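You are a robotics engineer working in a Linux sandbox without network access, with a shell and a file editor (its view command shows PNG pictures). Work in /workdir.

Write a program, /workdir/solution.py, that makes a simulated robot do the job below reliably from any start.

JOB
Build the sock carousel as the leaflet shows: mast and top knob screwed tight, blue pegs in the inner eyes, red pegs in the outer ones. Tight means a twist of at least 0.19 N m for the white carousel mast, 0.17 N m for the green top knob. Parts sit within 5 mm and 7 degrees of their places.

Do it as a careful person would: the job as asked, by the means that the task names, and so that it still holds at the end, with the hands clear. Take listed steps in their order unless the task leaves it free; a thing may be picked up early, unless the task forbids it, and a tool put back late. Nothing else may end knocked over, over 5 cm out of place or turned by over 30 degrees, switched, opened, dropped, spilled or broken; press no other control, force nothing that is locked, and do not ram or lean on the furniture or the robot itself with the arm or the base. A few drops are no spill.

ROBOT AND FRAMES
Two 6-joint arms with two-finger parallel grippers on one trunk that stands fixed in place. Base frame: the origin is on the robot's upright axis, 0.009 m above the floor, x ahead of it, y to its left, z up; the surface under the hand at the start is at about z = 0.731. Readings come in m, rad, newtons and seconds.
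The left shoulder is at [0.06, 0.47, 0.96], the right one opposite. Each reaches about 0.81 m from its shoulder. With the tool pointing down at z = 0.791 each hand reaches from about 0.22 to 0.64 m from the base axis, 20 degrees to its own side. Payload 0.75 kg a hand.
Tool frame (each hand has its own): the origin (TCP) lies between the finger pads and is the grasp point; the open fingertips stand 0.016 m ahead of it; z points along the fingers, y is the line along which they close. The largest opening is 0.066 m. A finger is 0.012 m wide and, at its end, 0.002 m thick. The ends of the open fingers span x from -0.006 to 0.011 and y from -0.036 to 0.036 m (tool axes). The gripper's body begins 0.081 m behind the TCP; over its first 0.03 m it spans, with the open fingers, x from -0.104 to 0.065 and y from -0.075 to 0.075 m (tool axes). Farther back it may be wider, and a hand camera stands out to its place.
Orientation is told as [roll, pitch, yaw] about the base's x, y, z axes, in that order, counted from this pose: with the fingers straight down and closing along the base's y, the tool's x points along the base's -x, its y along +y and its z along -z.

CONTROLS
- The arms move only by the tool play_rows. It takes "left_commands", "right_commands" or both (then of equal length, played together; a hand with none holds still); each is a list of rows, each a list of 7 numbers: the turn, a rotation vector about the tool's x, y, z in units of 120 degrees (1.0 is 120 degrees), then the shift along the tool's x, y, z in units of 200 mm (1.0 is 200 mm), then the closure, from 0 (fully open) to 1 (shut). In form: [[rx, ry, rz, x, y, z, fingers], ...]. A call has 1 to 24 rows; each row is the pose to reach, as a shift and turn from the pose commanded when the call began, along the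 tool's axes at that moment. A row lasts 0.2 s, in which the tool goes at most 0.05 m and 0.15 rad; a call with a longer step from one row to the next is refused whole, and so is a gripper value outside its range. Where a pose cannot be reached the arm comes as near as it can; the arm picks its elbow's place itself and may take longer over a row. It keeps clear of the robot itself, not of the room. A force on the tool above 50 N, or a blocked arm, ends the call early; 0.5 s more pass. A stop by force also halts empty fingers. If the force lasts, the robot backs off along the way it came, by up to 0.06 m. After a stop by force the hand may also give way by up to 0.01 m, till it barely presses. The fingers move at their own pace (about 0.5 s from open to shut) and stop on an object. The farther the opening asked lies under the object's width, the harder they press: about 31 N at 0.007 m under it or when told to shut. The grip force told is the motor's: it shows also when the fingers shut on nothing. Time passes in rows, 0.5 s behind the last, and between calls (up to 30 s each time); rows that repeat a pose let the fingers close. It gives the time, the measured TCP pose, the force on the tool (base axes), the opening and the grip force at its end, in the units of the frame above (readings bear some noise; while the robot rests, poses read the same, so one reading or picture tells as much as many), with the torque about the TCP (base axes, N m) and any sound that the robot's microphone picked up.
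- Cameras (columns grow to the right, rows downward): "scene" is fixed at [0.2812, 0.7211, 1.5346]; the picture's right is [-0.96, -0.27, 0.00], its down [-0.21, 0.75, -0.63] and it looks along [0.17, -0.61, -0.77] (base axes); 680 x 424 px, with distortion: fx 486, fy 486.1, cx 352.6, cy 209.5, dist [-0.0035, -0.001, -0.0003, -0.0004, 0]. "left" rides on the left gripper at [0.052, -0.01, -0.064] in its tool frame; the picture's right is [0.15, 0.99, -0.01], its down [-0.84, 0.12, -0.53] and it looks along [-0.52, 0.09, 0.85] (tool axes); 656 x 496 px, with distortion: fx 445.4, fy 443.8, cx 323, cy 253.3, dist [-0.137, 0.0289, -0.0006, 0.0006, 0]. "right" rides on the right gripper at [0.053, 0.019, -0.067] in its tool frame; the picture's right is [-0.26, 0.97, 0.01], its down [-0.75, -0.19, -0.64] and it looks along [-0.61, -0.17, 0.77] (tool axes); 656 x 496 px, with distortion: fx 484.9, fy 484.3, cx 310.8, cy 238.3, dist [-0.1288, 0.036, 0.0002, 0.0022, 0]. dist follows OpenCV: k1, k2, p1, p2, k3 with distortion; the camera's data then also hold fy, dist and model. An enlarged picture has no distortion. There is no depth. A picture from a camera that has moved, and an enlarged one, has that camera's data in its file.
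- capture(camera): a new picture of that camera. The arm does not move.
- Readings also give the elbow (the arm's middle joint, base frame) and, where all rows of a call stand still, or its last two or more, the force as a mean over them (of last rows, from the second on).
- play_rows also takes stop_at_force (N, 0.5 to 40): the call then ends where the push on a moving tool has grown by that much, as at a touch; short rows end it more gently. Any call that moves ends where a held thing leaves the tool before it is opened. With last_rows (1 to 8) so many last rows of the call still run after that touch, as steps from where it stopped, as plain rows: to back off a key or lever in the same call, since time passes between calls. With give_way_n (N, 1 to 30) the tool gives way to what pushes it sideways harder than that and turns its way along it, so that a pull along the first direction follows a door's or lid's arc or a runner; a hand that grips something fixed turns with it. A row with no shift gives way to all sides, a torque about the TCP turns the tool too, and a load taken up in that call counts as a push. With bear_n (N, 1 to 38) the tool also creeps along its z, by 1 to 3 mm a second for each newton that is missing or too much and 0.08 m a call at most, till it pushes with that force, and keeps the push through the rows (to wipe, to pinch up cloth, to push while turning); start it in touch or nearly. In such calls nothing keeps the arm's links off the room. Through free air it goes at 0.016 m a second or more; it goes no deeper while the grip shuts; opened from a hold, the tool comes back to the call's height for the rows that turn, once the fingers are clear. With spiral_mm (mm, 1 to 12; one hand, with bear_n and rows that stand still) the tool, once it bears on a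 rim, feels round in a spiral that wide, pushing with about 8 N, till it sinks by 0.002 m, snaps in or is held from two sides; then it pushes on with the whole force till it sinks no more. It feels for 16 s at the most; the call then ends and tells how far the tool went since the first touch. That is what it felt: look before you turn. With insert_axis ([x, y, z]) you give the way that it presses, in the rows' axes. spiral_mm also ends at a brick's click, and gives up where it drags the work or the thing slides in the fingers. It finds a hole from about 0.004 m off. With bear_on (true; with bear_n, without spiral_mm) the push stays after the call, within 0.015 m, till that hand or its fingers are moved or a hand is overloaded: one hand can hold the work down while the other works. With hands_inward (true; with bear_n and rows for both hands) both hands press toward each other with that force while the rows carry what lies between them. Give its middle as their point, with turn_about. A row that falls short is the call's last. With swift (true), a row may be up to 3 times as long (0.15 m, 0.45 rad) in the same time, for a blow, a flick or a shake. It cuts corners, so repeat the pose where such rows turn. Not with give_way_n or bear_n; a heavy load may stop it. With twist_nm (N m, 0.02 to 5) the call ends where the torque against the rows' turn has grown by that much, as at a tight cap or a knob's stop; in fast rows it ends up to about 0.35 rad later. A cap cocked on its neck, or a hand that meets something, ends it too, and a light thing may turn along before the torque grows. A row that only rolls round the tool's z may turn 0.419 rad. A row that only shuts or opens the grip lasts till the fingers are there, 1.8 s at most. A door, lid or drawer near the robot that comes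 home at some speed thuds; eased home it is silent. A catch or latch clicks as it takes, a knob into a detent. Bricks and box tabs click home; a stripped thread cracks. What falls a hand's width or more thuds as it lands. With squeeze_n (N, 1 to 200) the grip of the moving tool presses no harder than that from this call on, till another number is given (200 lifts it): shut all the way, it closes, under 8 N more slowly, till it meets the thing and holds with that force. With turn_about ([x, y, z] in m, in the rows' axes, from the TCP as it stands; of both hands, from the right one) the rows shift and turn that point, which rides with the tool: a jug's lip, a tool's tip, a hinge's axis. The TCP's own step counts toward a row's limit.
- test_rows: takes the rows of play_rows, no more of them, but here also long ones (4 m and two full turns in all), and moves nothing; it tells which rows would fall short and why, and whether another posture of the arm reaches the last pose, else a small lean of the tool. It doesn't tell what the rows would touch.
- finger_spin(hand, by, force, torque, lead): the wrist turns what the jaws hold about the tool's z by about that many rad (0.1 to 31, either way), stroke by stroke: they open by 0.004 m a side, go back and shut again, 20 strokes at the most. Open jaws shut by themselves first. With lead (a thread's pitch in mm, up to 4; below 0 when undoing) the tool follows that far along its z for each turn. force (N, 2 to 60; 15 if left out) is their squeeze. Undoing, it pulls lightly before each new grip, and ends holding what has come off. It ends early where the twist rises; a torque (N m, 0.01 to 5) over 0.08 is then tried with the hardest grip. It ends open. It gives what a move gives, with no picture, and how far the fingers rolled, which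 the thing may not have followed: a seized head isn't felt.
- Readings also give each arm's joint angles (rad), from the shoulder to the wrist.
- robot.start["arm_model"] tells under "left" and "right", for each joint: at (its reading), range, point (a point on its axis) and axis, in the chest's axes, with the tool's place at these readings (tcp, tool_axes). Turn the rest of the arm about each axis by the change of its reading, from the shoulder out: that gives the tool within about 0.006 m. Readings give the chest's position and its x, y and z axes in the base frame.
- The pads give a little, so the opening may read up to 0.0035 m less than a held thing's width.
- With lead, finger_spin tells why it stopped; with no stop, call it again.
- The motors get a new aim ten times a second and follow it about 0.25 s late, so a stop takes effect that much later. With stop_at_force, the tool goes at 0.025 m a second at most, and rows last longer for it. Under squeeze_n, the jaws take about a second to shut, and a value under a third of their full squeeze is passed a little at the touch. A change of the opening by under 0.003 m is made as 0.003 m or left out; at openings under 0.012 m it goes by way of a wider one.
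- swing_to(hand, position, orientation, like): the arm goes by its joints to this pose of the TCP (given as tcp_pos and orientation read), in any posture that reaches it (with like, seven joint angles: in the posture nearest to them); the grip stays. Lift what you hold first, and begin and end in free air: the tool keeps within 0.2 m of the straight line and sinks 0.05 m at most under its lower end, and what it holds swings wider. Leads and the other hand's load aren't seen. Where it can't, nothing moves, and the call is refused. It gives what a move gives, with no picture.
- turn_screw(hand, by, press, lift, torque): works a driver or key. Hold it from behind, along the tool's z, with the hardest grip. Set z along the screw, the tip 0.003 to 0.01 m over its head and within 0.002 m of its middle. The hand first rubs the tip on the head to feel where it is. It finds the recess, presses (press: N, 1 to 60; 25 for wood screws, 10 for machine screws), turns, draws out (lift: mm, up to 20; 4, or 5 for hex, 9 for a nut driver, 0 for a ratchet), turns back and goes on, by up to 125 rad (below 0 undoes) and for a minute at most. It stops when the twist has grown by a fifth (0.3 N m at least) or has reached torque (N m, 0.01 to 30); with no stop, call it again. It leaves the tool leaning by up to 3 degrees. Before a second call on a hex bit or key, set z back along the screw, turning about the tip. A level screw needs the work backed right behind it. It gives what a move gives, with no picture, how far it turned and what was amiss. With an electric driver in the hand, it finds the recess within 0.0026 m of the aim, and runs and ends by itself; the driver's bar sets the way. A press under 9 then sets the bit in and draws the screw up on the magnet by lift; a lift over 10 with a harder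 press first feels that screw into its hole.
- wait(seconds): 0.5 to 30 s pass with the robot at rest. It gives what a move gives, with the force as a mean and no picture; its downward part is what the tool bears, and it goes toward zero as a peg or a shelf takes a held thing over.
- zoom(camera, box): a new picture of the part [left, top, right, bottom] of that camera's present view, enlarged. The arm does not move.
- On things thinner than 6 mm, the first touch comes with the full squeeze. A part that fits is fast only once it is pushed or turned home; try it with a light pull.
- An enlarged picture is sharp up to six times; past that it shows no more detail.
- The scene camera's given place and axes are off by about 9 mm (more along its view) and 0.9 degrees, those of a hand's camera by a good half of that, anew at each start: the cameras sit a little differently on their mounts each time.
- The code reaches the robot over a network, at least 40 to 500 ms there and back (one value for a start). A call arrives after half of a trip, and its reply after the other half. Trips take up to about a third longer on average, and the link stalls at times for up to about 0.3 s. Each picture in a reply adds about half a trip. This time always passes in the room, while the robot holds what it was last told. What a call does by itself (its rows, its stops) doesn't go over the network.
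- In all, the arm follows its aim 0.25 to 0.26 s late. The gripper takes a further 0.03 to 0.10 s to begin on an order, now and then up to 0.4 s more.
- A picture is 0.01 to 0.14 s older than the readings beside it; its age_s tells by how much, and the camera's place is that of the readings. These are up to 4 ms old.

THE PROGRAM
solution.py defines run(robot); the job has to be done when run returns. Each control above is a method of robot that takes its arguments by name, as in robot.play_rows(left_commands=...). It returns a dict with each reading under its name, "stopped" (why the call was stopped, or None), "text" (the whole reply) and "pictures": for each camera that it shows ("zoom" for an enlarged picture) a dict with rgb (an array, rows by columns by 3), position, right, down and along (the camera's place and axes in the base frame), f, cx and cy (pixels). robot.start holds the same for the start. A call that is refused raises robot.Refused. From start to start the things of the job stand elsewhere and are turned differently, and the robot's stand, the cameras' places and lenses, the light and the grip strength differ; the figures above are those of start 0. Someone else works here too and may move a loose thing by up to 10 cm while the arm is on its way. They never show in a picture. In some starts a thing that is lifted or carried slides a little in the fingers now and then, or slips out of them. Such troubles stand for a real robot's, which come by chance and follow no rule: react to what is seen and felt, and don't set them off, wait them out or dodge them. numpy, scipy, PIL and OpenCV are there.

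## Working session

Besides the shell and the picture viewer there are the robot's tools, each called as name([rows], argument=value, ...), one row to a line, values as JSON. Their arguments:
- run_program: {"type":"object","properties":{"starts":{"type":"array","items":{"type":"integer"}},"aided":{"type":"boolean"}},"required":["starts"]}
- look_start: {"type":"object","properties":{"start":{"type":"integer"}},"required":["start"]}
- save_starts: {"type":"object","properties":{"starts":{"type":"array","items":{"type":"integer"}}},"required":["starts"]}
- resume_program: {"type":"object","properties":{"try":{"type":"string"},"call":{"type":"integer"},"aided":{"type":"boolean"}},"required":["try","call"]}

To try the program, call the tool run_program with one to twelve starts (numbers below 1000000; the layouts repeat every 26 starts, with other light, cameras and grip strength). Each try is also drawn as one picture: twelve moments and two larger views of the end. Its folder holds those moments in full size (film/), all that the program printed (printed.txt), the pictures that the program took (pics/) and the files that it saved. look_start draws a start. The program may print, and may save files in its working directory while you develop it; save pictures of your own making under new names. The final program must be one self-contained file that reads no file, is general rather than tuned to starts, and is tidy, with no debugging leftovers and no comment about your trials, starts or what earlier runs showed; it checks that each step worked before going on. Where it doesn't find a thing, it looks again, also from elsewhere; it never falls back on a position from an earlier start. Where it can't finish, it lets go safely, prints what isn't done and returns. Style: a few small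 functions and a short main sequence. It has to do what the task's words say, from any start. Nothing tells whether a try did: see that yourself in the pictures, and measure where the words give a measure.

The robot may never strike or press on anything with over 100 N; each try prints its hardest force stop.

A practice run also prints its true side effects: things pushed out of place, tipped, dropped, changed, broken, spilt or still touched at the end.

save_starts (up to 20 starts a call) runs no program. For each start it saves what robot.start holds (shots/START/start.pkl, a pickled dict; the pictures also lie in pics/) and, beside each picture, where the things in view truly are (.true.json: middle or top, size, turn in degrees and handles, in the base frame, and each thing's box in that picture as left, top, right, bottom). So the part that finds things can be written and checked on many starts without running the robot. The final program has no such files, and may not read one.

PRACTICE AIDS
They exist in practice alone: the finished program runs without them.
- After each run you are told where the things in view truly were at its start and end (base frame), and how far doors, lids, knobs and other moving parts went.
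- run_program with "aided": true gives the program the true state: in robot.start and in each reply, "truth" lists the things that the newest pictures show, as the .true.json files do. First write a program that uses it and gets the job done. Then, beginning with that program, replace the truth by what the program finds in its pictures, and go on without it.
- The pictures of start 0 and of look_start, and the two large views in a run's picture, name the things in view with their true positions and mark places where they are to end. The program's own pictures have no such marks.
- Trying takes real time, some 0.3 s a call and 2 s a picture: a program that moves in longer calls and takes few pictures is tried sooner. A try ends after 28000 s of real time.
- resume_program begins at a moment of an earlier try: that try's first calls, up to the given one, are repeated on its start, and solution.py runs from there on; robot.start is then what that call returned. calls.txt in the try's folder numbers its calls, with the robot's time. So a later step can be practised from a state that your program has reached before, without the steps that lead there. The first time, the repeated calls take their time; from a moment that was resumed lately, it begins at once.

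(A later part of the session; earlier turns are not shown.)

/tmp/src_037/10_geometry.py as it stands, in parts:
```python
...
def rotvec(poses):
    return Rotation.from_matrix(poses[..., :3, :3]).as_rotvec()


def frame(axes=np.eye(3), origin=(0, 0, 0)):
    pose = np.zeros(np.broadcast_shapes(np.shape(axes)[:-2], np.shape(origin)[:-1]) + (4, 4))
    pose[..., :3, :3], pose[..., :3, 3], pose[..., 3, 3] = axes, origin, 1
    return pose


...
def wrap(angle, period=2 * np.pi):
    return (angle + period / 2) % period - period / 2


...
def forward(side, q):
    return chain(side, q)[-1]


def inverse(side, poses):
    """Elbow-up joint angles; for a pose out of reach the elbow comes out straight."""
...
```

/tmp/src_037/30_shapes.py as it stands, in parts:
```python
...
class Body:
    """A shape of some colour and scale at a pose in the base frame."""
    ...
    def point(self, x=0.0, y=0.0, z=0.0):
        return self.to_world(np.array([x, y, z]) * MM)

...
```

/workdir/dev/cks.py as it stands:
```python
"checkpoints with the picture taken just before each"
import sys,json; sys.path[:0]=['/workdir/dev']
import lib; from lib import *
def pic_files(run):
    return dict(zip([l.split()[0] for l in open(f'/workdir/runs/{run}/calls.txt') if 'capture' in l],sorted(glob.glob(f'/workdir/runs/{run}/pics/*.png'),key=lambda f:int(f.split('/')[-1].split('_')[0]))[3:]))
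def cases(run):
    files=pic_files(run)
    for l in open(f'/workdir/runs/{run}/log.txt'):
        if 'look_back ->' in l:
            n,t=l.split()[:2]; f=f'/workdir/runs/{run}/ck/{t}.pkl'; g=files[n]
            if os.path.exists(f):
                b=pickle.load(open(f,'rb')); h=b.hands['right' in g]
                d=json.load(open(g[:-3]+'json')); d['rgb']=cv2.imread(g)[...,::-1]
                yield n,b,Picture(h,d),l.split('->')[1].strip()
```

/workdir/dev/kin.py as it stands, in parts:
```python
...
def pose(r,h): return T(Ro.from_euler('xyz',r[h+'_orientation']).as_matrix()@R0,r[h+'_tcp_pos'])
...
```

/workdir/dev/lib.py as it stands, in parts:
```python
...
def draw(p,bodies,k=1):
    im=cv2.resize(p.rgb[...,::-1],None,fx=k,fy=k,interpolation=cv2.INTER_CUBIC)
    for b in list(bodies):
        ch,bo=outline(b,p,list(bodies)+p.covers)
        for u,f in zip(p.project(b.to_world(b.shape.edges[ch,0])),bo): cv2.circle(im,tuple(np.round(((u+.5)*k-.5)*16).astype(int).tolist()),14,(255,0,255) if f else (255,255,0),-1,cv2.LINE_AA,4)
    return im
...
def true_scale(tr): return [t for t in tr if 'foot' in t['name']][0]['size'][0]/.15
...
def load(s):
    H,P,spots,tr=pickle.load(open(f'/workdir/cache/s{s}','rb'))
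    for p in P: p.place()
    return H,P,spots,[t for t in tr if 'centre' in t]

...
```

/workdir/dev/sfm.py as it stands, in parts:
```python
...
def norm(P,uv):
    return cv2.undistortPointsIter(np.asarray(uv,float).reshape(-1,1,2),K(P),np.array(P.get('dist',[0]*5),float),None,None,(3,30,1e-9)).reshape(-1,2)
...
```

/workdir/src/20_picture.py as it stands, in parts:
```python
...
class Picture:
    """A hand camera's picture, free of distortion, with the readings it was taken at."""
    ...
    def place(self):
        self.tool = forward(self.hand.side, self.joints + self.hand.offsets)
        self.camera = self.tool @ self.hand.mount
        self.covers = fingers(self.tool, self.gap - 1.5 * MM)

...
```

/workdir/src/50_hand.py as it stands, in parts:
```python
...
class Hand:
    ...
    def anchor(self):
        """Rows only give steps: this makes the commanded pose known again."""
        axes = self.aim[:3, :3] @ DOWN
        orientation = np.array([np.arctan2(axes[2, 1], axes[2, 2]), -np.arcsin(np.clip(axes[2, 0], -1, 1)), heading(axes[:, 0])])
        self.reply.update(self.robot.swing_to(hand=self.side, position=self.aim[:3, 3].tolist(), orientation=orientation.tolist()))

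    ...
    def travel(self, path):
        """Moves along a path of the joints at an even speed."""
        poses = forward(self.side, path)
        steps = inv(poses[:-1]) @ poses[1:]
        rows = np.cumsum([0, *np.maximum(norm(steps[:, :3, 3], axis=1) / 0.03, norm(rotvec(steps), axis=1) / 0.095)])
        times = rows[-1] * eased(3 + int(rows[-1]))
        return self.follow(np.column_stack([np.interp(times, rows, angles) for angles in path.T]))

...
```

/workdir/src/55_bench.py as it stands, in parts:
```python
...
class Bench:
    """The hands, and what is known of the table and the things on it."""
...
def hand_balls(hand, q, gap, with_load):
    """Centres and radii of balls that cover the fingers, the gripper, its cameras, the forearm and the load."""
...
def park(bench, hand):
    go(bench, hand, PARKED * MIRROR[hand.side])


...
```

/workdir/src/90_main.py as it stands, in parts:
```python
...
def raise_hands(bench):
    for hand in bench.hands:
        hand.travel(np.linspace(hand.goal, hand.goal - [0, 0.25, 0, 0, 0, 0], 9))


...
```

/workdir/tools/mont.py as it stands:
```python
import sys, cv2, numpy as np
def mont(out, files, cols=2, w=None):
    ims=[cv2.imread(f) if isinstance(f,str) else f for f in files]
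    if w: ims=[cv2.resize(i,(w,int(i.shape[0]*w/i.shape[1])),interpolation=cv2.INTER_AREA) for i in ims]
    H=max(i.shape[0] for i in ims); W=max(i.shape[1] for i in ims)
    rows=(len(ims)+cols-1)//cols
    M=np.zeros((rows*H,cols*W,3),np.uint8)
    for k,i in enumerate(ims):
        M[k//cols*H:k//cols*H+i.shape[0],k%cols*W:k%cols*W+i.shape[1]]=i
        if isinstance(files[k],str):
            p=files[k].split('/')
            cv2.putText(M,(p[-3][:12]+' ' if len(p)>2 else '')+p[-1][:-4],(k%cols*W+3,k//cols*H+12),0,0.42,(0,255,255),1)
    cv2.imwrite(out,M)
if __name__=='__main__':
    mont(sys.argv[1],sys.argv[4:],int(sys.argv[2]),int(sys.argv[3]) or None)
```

```bash
cd /workdir; cat > tools/sum.sh <<'EOF'
for d in /workdir/runs/$1_*; do echo == ${d##*/}; grep -E "FAILED|NOTE|END|TILTS|REFUSED|spin_car|hand_over|put_down" $d/log.txt | grep -v "torque grew" | sed 's/the commanded pose.*//; s/play_rows stopped in row//' | cut -c1-200; done
EOF
sh tools/sum.sh 038
```

```text
== 038_start1
 441  737.6  NOTE  6 (left hand): the held thing left the tool; 
 441  737.6  FAILED in advance the part slipped out of the fingers
 586 1008.2  spin_carousel 
 670 1175.1    FAILED in line_up a part is not where it was
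1438 2487.8  spin_carousel 
1445 2506.3    FAILED in approach the carousel is not where it was
1534 2659.1  spin_carousel 
1608 2785.0 TILTS bcollar 0 ghub 0 warm 2 bpeg 2 rpeg 3 warm 2 bpeg 3 rpeg 3 warm 2 bpeg 2 rpeg 3 warm 2 bpeg 2 rpeg 2 wmast 0
1608 2785.0 END real 4376 cpu 481 rss 398
== 038_start10
 363  611.6   NOTE play_rows heard: thud stopped in row 8 (left hand): the held thing left the tool; 
 363  611.6   FAILED in put_on the part slipped out of the fingers
 517  907.0  hand_over 
 523  925.5    FAILED in approach a part is not where it was
 601 1054.7  hand_over 
 610 1107.3    FAILED in approach a part is not where it was
 610 1107.3  put_down 
 748 1383.5  hand_over 
1113 1994.1   FAILED in approach a part is not where it was
1113 1994.1 TILTS ghub 0 warm 2 bpeg 3 warm 2 warm 2 warm 2 bpeg 4 wmast 0 gknob 0
1113 1994.1 END real 2859 cpu 343 rss 400
== 038_start4
 718 1316.5   FAILED in approach a part is not where it was
1246 2289.5  spin_carousel 
1383 2536.8   FAILED in press_home the peg would not go home
1496 2773.9 TILTS bcollar 0 ghub 0 warm 2 bpeg 3 rpeg 3 warm 2 bpeg 4 rpeg 7 warm 2 bpeg 4 rpeg 1 warm 2 bpeg 3 rpeg 3 wmast 0
1496 2773.9 END real 4575 cpu 415 rss 395
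== 038_start5
 143  249.9     FAILED in watch_load there is no clear way for the arm
 239  437.5     FAILED in watch_load there is no clear way for the arm
 242  442.1  put_down 
 352  661.1   FAILED in approach a part is not where it was
 447  854.4   FAILED in approach a part is not where it was
 447  854.4 TILTS
 447  854.4 END real 1287 cpu 251 rss 399
== 038_start6
 723 1324.1     NOTE swing_to stopped (right hand): the force on the tool passed its limit at 50 N (the readings are from after the stop) (hand on the other arm); 
 735 1342.0    FAILED in line_up the part would not line up with its seat
1272 2310.2 TILTS bcollar 0 ghub 0 warm 2 bpeg 3 rpeg 2 warm 2 bpeg 4 rpeg 3 warm 2 bpeg 2 rpeg 4 warm 3 bpeg 2 wmast 0
1272 2310.2 END real 3829 cpu 301 rss 393
== 038_start7
  92  186.8   NOTE  3 (right hand): the held thing left the tool; 
  96  190.6   FAILED in drag_foot the carousel is not where it was
 545 1002.9  spin_carousel 
 684 1287.2   FAILED in screw_home the carousel is not where it was
 783 1492.9   FAILED in screw_home the carousel is not where it was
 880 1688.2    FAILED in approach the carousel is not where it was
 880 1688.2 TILTS ghub 0 warm 2 warm 2 warm 2 warm 2 wmast 0 gknob 0
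 880 1688.2 END real 2278 cpu 286 rss 400
== 038_start8
 116  205.0   NOTE  3 (left hand): the held thing left the tool; 
 120  208.6   FAILED in drag_foot the carousel is not where it was
 261  468.7     FAILED in watch_load there is no clear way for the arm
 261  468.7  put_down 
 378  701.2  FAILED in advance a part is not where it was
1238 2130.5   NOTE  2 (right hand): the force on the tool passed its limit at 55 N (the readings are from after the stop); 
1329 2277.9  spin_carousel 
1342 2303.5   FAILED in spin_carousel the carousel is not where it was
1342 2303.5 TILTS ghub 0 warm 2 bpeg 3 rpeg 5 warm 2 bpeg 2 rpeg 6 warm 2 bpeg 2 warm 2 bpeg 1 wmast 0 gknob 0
1342 2303.5 END real 3430 cpu 383 rss 401
== 038_start9
 287  484.4   FAILED in approach something is in the fingers' way
 391  673.0   FAILED in approach something is in the fingers' way
 490  857.6   FAILED in approach something is in the fingers' way
 594 1045.0   FAILED in approach something is in the fingers' way
 594 1045.0 TILTS wmast 0
 594 1045.0 END real 1392 cpu 220 rss 398
```

```bash
cd /workdir && cat > tools/lg.sh <<'EOF'
# lg.sh RUN_START from to
awk -v a=$2 -v b=$3 '$1>=a && $1<=b' /workdir/runs/$1/log.txt | cut -c1-${4:-180}
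EOF
sh tools/lg.sh 038_start6 695 735; echo; sh tools/lg.sh 038_start9 270 288;  sh tools/lg.sh 038_start9 570 600
```

```text
 699 1264.2    fit FOOTx10 0.74 (0.2 -0.4 -0.1) <0.0 -0.0 0.8> err(-4.3 -2.9 1.7)
 699 1264.2    fit ARM 0.96 (0.0 -0.2 -0.1) <0.1 -0.2 -0.1> err(-5.4 -2.3 -0.7)
 699 1264.2    fit PEG 0.87 (0.4 0.2 1.7) <0.7 -1.0 -14.1> err(-5.9 -2.7 -0.7)
 699 1264.2    fit PEG 0.87 (0.3 0.2 -3.2) <0.7 -1.0 -14.1> err(-5.9 -2.6 -0.6)
 699 1264.2    fit PEG 0.85 (0.3 0.3 -8.1) <0.6 -1.0 -14.2> err(-5.9 -2.6 -0.5)
 699 1264.2    fit PEG 0.21 (-0.0 -0.3 -1.8) <2.1 0.3 -14.6> err(-6.6 -2.7 10.9)
 699 1264.2    fit PEG 0.24 (-0.0 -0.3 -2.6) <1.5 0.2 -16.1> err(-6.5 -2.9 15.0)
 699 1264.2   is_in_seat -> True rel(-0.3 0.2 1.1) tilt 1.3
 699 1264.2 advance CKPT blue pegs real 1994
 699 1264.2  approach PEG right cost 0.5 at (282.9 -252.0 817.5) tilt 25 q[ 0.62  0.39  1.99  0.26  1.14 -2.69]
 705 1284.2   fit PEG 0.68 (-0.2 0.4 0.4) <0.9 -0.1 5.6> err(-6.0 -0.5 0.1)
 707 1286.7   fit PEG 0.72 (-0.1 0.3 -0.2) <-0.4 0.3 -103.6> err(-5.9 -0.5 -0.1)
 710 1290.9  approach -> F[ 9.2  7.1 -5.4] T[-0.18  0.24  0.14] gap 33.1
 711 1292.0  shut_on -> w 22.5 F[10.5  7.   0.6] T[-0.17  0.21  0.14] gap 20.9
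 713 1294.6  fit PEG 0.98 (0.4 0.7 0.7) <-0.1 0.3 22.4> err(-5.9 -1.3 1.4)
 713 1294.6  put_on 
 716 1303.9   line_up right cost 0.0 at (406.7 -4.6 973.4) tilt 25 q[ 0.92  0.51  1.19  0.03  1.   -0.01] nudge(0.0 0.0 0.0)
 717 1303.9    fit PEG 0.94 (0.8 1.1 -4.4) <1.2 -1.0 -2.4> err(-4.9 -1.7 1.1)
 717 1303.9    watch_load 
 723 1324.1     NOTE swing_to stopped (right hand): the force on the tool passed its limit at 50 N (the readings are from after the stop) (hand on the other arm); the commanded pos
 725 1324.1     fit PEG 0.96 (0.2 0.2 -0.2) <-0.1 0.0 0.3> err(-3.8 -2.7 1.7)
 725 1324.1     fit PEG/2p 0.43 (-10.8 -5.4 -0.8) <-1.1 0.6 -2.3> err(-14.8 -8.5 0.8)
 725 1324.1    fit FOOTx10/2p 0.47 (1.9 13.6 -1.1) <-0.0 -0.0 1.1> err(1.6 16.8 -5.5)
 725 1324.1    fit ARM/2p 0.42 (-0.9 -0.1 -1.4) <0.8 0.6 -0.5> err(17.8 25.5 -10.3)
 735 1342.0    settle 1.8 14.7 14.7 14.3 14.1 10.0 10.9 10.2 10.8 10.8 (6.5 -6.7 5.4)
 735 1342.0    FAILED in line_up the part would not line up with its seat
 735 1342.0 free_hands 

 271  462.2   fit FOOTx2 0.97 (-0.6 -0.2 -0.2) <-0.0 -0.0 -0.1> err(-2.2 1.6 0.8)
 271  462.2   fit MAST 1.00 (0.1 -0.1 0.0) <-0.1 -0.1 0.0> err(-2.2 1.6 0.1)
 271  462.2 advance CKPT black collar real 716
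 271  462.2  approach COLLAR left cost 0.7 at (494.7 133.7 758.5) tilt 17 q[-0.73  0.82  1.37  0.29  0.75 -0.92]
 276  474.0   fit COLLAR 0.53 (0.9 1.2 0.4) <0.2 -0.4 -0.1> err(-2.3 4.9 -0.9)
 278  476.3   fit COLLAR 0.54 (-0.1 0.1 0.0) <-0.3 -0.9 -0.1> err(-2.4 5.0 -0.9)
 287  484.4   settle 1.2 7.7 7.7 7.7 7.7 7.7 7.7 7.8 8.5 8.6 (1.5 -3.1 7.8)
 287  484.4   FAILED in approach something is in the fingers' way
 287  484.4 free_hands 
 570  975.5  look_into 
 577  994.1    fit FOOTx2/2p 0.78 (0.5 -0.3 1.3) <-0.0 0.0 -0.4> err(-1.5 1.9 3.4)
 577  994.1    fit MAST/2p 0.94 (0.1 -0.1 0.3) <-0.0 -0.1 -0.0> err(-1.4 1.8 1.5)
 577  994.1    fit COLLAR/2p 0.00 (0.0 -0.0 -1.0) <0.4 -0.3 -0.0> err(-208.5 -165.2 153.4)
 577  994.1    fit COLLAR/2p 0.02 (-0.0 0.0 1.0) <-0.5 -0.8 -0.0> err(-208.5 -165.2 160.4)
 577  994.1   is_in_seat -> False rel(-0.6 0.3 -1.3) tilt 0.0
 577  994.1 take_stock -> foot (305.5 -51.1 740.0) scale 0.927 COLLAR(511.4 116.9 742.5)/0/0.89 HUB(497.6 244.1 751.9)/1/0.74 ARM(401.9 172.2 763.4)/6/0.88 ARM(352.5 202.1 764.3)/0
 577  994.1 advance CKPT black collar real 1344
 577  994.1  approach COLLAR left cost 1.5 at (512.4 117.7 757.5) tilt 10 q[-0.71  0.97  1.03  0.17  1.05 -1.05]
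 582 1034.8   fit COLLAR 0.87 (0.1 1.4 0.8) <-0.3 -0.2 0.1> err(-2.8 4.8 -1.4)
 584 1036.4   fit COLLAR 0.91 (-0.0 -0.1 0.1) <-0.1 0.1 -0.2> err(-2.8 4.7 -1.3)
 594 1045.0   settle 1.2 7.6 7.8 7.9 7.9 7.8 7.8 7.9 7.8 7.8 (2.1 -2.5 7.0)
 594 1045.0   FAILED in approach something is in the fingers' way
 594 1045.0 TILTS wmast 0
 594 1045.0 END real 1392 cpu 220 rss 398
```

```bash
cd /workdir && python tools/mont.py view/a.png 3 520 runs/038_start6/fits/0717_0.jpg runs/038_start6/fits/0725_0.jpg runs/038_start6/fits/0725_1.jpg runs/038_start9/fits/0276_0.jpg runs/038_start9/fits/0278_0.jpg runs/038_start9/fits/0584_0.jpg; sed -n 717,726p runs/038_start6/calls.txt
```

```text
717 1304.1 s capture
718 1310.0 s play_rows
719 1316.3 s swing_to
720 1316.6 s capture
721 1318.7 s play_rows
722 1321.5 s play_rows
723 1324.1 s swing_to
724 1324.3 s capture
725 1324.6 s capture
726 1332.8 s play_rows
```

View /workdir/view/a.png

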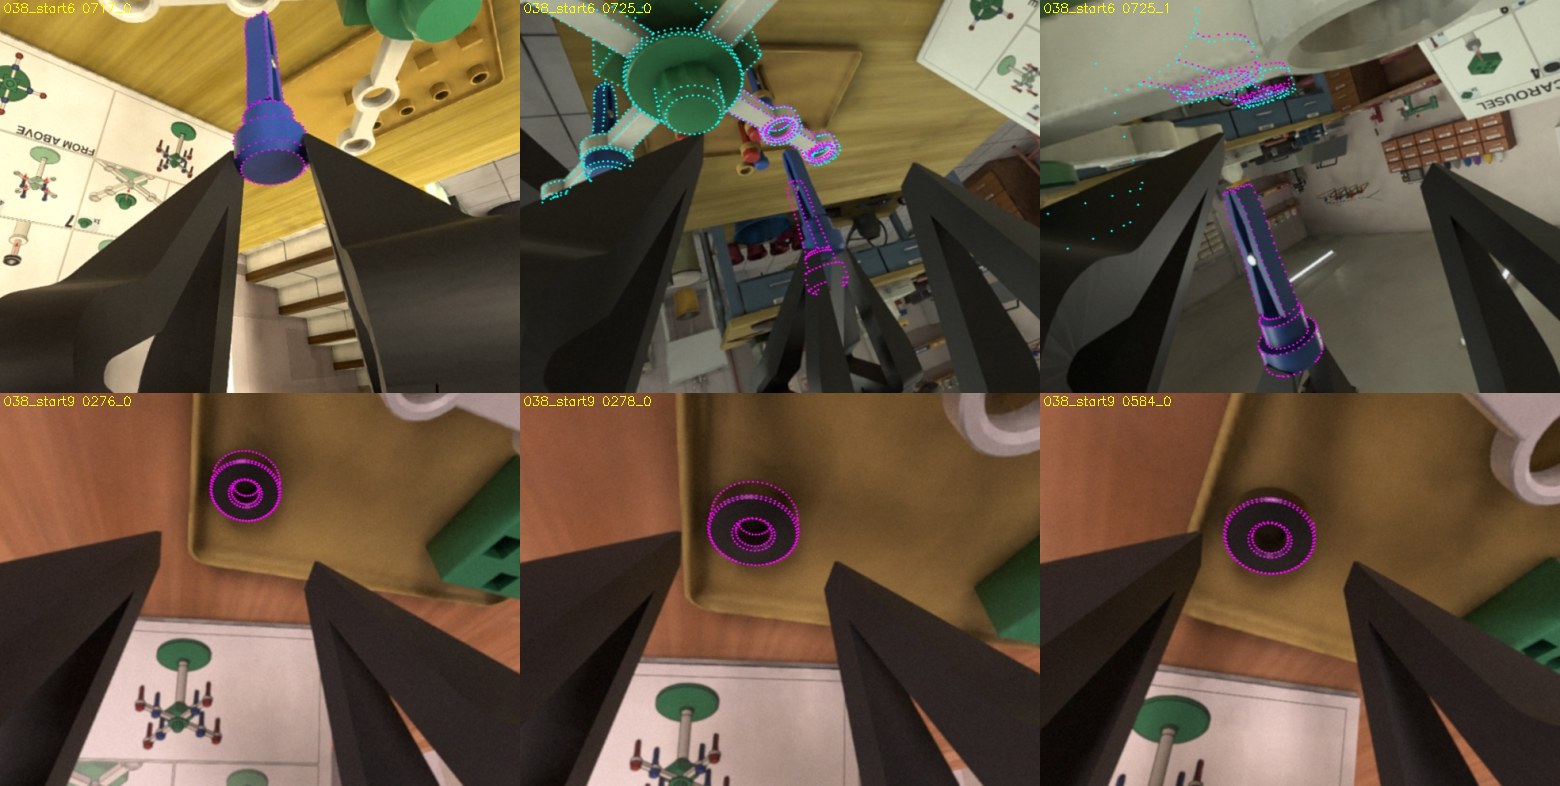

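```bash
cd /workdir && cat > /tmp/t4.py <<'EOF'
import sys; sys.path[:0]=['/workdir/dev']
from cks import *
run='038_start6'; F=pic_files(run); b=pickle.load(open(f'/workdir/runs/{run}/ck/1264.2.pkl','rb'))
for n in ('717','720','724','725'):
    d=json.load(open(F[n][:-3]+'json')); h=b.hands['right' in F[n]]
    T=frame(np.c_[d['right'],d['down'],d['along']],d['position'])@inv(h.told_mount); print(n,h.side,T[:3,3]*1000,T[:3,2],inverse(h.side,T))
# long swing_to calls
for f in sorted(glob.glob('/workdir/runs/03[78]*/calls.txt')):
    L=[l.split() for l in open(f)]; print(f.split('/')[-2],[(b[0],round(float(b[1])-float(a[1]),1)) for a,b in zip(L,L[1:]) if b[-1]=='swing_to' and float(b[1])-float(a[1])>1.7])
EOF
python /tmp/t4.py
```

```text
717 right [ 408.27    1.64 1043.27] [ 0.25  0.38 -0.89] [0.92 0.5  0.97 0.03 1.19 0.05]
720 left [ 388.79   87.72 1031.15] [ 0.23 -0.36 -0.9 ] [-0.83  0.21  1.46 -0.08  1.04  1.15]
724 left [414.44  24.6  977.64] [ 0.51 -0.69 -0.51] [-0.88  0.28  1.83 -1.4   0.05  2.08]
725 right [ 407.66    1.14 1051.23] [ 0.25  0.39 -0.89] [0.92 0.49 0.97 0.03 1.2  0.03]
037_start0 []
037_start2 []
037_start3 []
037_start4 []
038_start1 []
038_start10 []
038_start4 []
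038_start5 []
038_start6 [('719', 6.3), ('723', 2.6), ('742', 5.5)]
038_start7 []
038_start8 []
038_start9 []
```

```bash
cd /workdir && cat > solution.py <<'EOF'
import sys; sys.path[:0]=['/workdir/dev','/workdir/tools']
def run(robot):
    import selfx; selfx.main(robot)
EOF
cat > dev/selfx.py <<'EOF'
from lib import *
def main(robot):
    b=Bench(robot); L,R=b.hands; F=open('log.txt','w'); raise_hands(b); park(b,L); park(b,R)
    out=[]
    for qr in ([0.92,.5,.97,.03,1.19,.05],[1.0,.5,1.1,0,1.5,1.5]):
        go(b,R,np.array(qr)); R.load=Body(PEG,'blue',R.tool); R.hold=np.eye(4); R.width=0
        q=random.uniform([-1.3,-.3,.6,-1.5,.3,-2.8],[-.4,.9,2.4,1.5,2,2.8],(6000,6)); T=forward('left',q); q=q[T[:,2,3]>.88]
        c,r=hand_balls(L,q,OPEN,False); c2,r2=hand_balls(R,R.joints,OPEN,False)
        d=np.array([(cdist(x,c2)-r2).min(1)-r for x in c]); k=np.flatnonzero((d.min(1)>-.015)&(d.min(1)<.05))[:110]
        for i in k:
            path=forward('left',np.linspace(L.goal,q[i],7)[1:]); st=inv(L.aim)@path
            t=robot.test_rows(left_commands=np.c_[rotvec(st)/(120*DEG),st[:,:3,3]/.2,np.zeros(len(st))].tolist())
            print('%.0f ball %d'%(d[i].min()*1000,d[i].argmin()),q[i],t['text'].replace('\n',' | '),file=F); out.append((qr,q[i],t['text']))
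        print({k:v for k,v in t.items() if k!='text'},file=F)
        R.load=None
        if qr[0]==.92:
            L.travel(np.linspace(L.goal,np.array([-.83,.21,1.46,-.08,1.04,1.15]),30)); print(L.reply['text'],file=F); L.anchor(); print(L.reply['text'],file=F); park(b,L)
    pickle.dump(out,open('self.pkl','wb'))
EOF
```

```text
(no output)
```

run_program(starts=[6], aided=true)

```text
start 6: the program crashed; ended at 52 s after 121 calls; force stops 0; side effects: none; picture: runs/039_start6/film.png
truly, at the start (base frame, m): weighted carousel foot middle [0.476, 0.031, 0.76], turned 57.0 degrees; black thrust collar middle [0.617, 0.25, 0.746], turned 179.0 degrees; green square hub middle [0.622, 0.334, 0.755], turned -173.0 degrees; white carousel arm middle [0.416, 0.352, 0.758], turned -106.0 degrees; blue swivel peg middle [0.349, -0.106, 0.779], turned -82.0 degrees; red swivel peg middle [0.337, -0.15, 0.779], turned 113.0 degrees; white carousel arm middle [0.461, 0.339, 0.758], turned -106.0 degrees; blue swivel peg middle [0.287, -0.251, 0.776], turned -165.0 degrees; red swivel peg middle [0.42, -0.172, 0.779], turned 146.0 degrees; white carousel arm middle [0.513, 0.331, 0.756], turned 71.0 degrees; blue swivel peg middle [0.432, -0.128, 0.779], turned -44.0 degrees; red swivel peg middle [0.408, -0.217, 0.779], turned 130.0 degrees; white carousel arm middle [0.55, 0.313, 0.756], turned 74.0 degrees; blue swivel peg middle [0.421, -0.25, 0.776], turned 145.0 degrees; red swivel peg middle [0.325, -0.194, 0.779], turned 5.0 degrees; white carousel mast middle [0.4, -0.332, 0.753], turned -20.0 degrees
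truly, at the end (base frame, m): weighted carousel foot middle [0.476, 0.031, 0.76], turned 57.0 degrees; black thrust collar middle [0.617, 0.25, 0.746], turned 179.0 degrees; green square hub middle [0.622, 0.334, 0.755], turned -173.0 degrees; white carousel arm middle [0.416, 0.352, 0.758], turned -106.0 degrees; blue swivel peg middle [0.349, -0.106, 0.779], turned -82.0 degrees; red swivel peg middle [0.337, -0.15, 0.779], turned 113.0 degrees; white carousel arm middle [0.461, 0.339, 0.758], turned -106.0 degrees; blue swivel peg middle [0.287, -0.251, 0.776], turned -165.0 degrees; red swivel peg middle [0.42, -0.172, 0.779], turned 146.0 degrees; white carousel arm middle [0.513, 0.331, 0.756], turned 71.0 degrees; blue swivel peg middle [0.432, -0.128, 0.779], turned -44.0 degrees; red swivel peg middle [0.408, -0.217, 0.779], turned 130.0 degrees; white carousel arm middle [0.55, 0.313, 0.756], turned 74.0 degrees; blue swivel peg middle [0.421, -0.25, 0.776], turned 145.0 degrees; red swivel peg middle [0.325, -0.194, 0.779], turned 5.0 degrees; white carousel mast middle [0.4, -0.332, 0.753], turned -20.0 degrees
Traceback (most recent call last):
  File "solution.py", line 3, in run
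    import selfx; selfx.main(robot)
                  ~~~~~~~~~~^^^^^^^
  File "/workdir/dev/selfx.py", line 17, in main
    L.travel(np.linspace(L.goal,np.array([-.83,.21,1.46,-.08,1.04,1.15]),30)); print(L.reply['text'],file=F); L.anchor(); print(L.reply['text'],file=F); park(b,L)
                                                                                                              ~~~~~~~~^^
  File "/workdir/src/50_hand.py", line 80, in anchor
    self.reply.update(self.robot.swing_to(hand=self.side, position=self.aim[:3, 3].tolist(), orientation=orientation.tolist()))
                      ~~~~~~~~~~~~~~~~~~~^^^^^^^^^^^^^^^^^^^^^^^^^^^^^^^^^^^^^^^^^^^^^^^^^^^^^^^^^^^^^^^^^^^^^^^^^^^^^^^^^^^^^
Refused: it found no way there; nothing moved
```

```bash
cd /workdir && grep -v ball runs/039_start6/log.txt | grep -v "^right\|^chest" | cut -c1-400; grep ball runs/039_start6/log.txt | sort -n | awk '{print}' | sed 's/\[.*\] //' | cut -c1-230 | awk 'NR%12==0'
```

```text
{'stopped': None, 'left hand would fall short': 'row 6 (row 6: the arm is stretched; short by 0.12 m and 4.346 rad; another posture of the arm reaches the last pose)', 'truth': [{'name': 'weighted carousel foot', 'centre': [0.476, 0.031, 0.76], 'size': [0.143, 0.143, 0.044], 'yaw': 57.0, 'tilt': 0, 'foot_top_z': [0.738, 0.782]}, {'name': 'black thrust collar', 'centre': [0.617, 0.25, 0.746], 'size
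t: 51.6
left_tcp_pos: [0.389, 0.0901, 1.0299]
left_orientation: [0.366, -0.246, -1.997]
left_force: [-8.4, 9.3, -3.2]
left_ft_torque: [0.18, 0.2, 0.01]
left_finger_gap: 0.0661
left_grip_force: 0.1
left_joint angles: [0.829, 0.208, 0.0, 1.464, 0.079, 1.037, -1.148]
left_elbow: [0.1407, 0.381, 1.2409]
left joints allow a turn about the tool's z of: [1.92, -4.189]
-9 ball 5 every row is in reach
2 ball 6 every row is in reach
8 ball 4 every row is in reach
15 ball 28 every row is in reach
21 ball 9 every row is in reach
27 ball 34 every row is in reach
33 ball 58 every row is in reach
42 ball 9 left hand would fall short: row 6 (row 6: joint 6 at its end (1 is at the shoulder); short by 0.033 m and 1.501 rad; another posture of the arm reaches the last pose)
48 ball 5 every row is in reach
```

```bash
cd /workdir && cat > /tmp/t5.py <<'EOF'
import sys; sys.path[:0]=['/workdir/dev']
from cks import *
for s in range(13):
    H,P,spots,tr=load(s); known,trays,T=pickle.load(open(f'/workdir/cache/k{s}','rb')); sc=true_scale(tr); ft=[t for t in tr if 'foot' in t['name']][0]; off=known[3].point(0,0,23)-ft['centre']
    o='%d %.3f'%(s,sc)
    for t in tr:
        if 'tray' in t['name']:
            b=min(trays,key=lambda b:norm(b.point()-t['centre'])); o+=' | %s %s d%s %.0f'%(t['name'][9:13],np.array(t['size'])*1000/sc,((b.point()-off-t['centre'])*1000)[:2].round(),wrap(b.yaw-t['yaw']*DEG-np.pi/2,np.pi)/DEG)
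    print(o)
b=pickle.load(open('/workdir/runs/038_start9/ck/462.2.pkl','rb')); F=pic_files('038_start9'); h=b.hands[0]
ims=[]
for n in ('276','278'):
    d=json.load(open(F[n][:-3]+'json')); d['rgb']=cv2.imread(F[n])[...,::-1]; p=Picture(h,d)
    p.joints=inverse('left',frame(Rotation.from_matrix(np.c_[d['right'],d['down'],d['along']]).as_matrix(),d['position'])@inv(h.told_mount)); p.gap=.042; p.place()
    ims.append(draw(p,b.trays+b.loose))
cv2.imwrite('view/a.png',np.hstack(ims))
EOF
python /tmp/t5.py
```

```text
0 0.980
1 1.080
2 1.000
3 1.033
4 0.940
5 1.053
6 0.953
7 1.080
8 0.927
9 0.933
10 1.053
11 1.080
12 1.000
```

View /workdir/view/a.png

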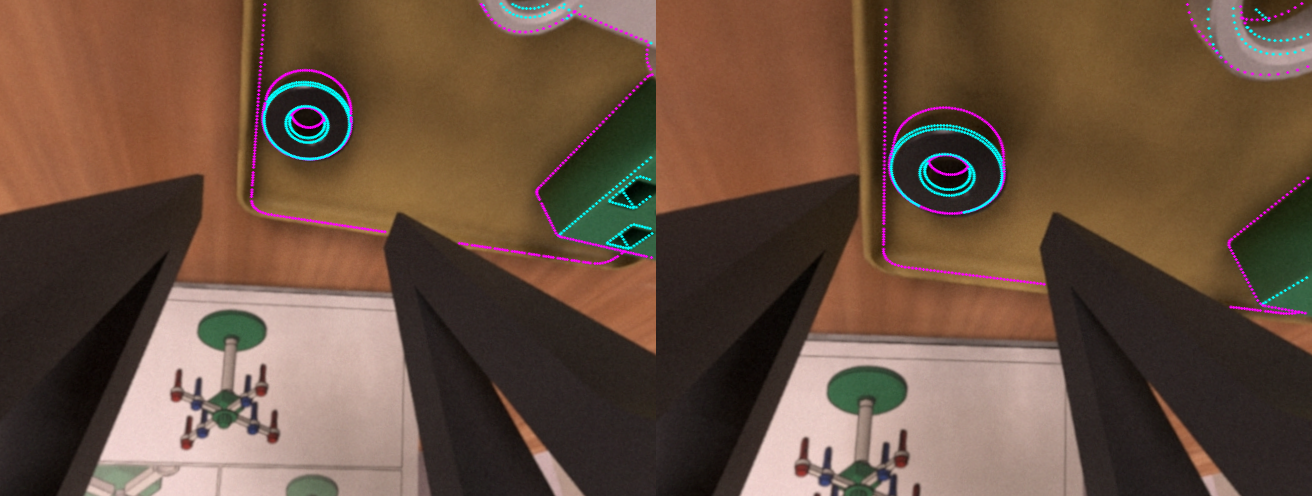

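```bash
cd /workdir && wc -l src/*.py
```

```text
  130 src/10_geometry.py
   63 src/20_picture.py
  132 src/30_shapes.py
   39 src/32_parts.py
   45 src/33_job.py
   95 src/35_fit.py
   94 src/40_calibrate.py
  167 src/45_find.py
  131 src/50_hand.py
  134 src/55_bench.py
  162 src/60_stock.py
  178 src/65_plan.py
  308 src/70_act.py
   73 src/90_main.py
 1751 total
```

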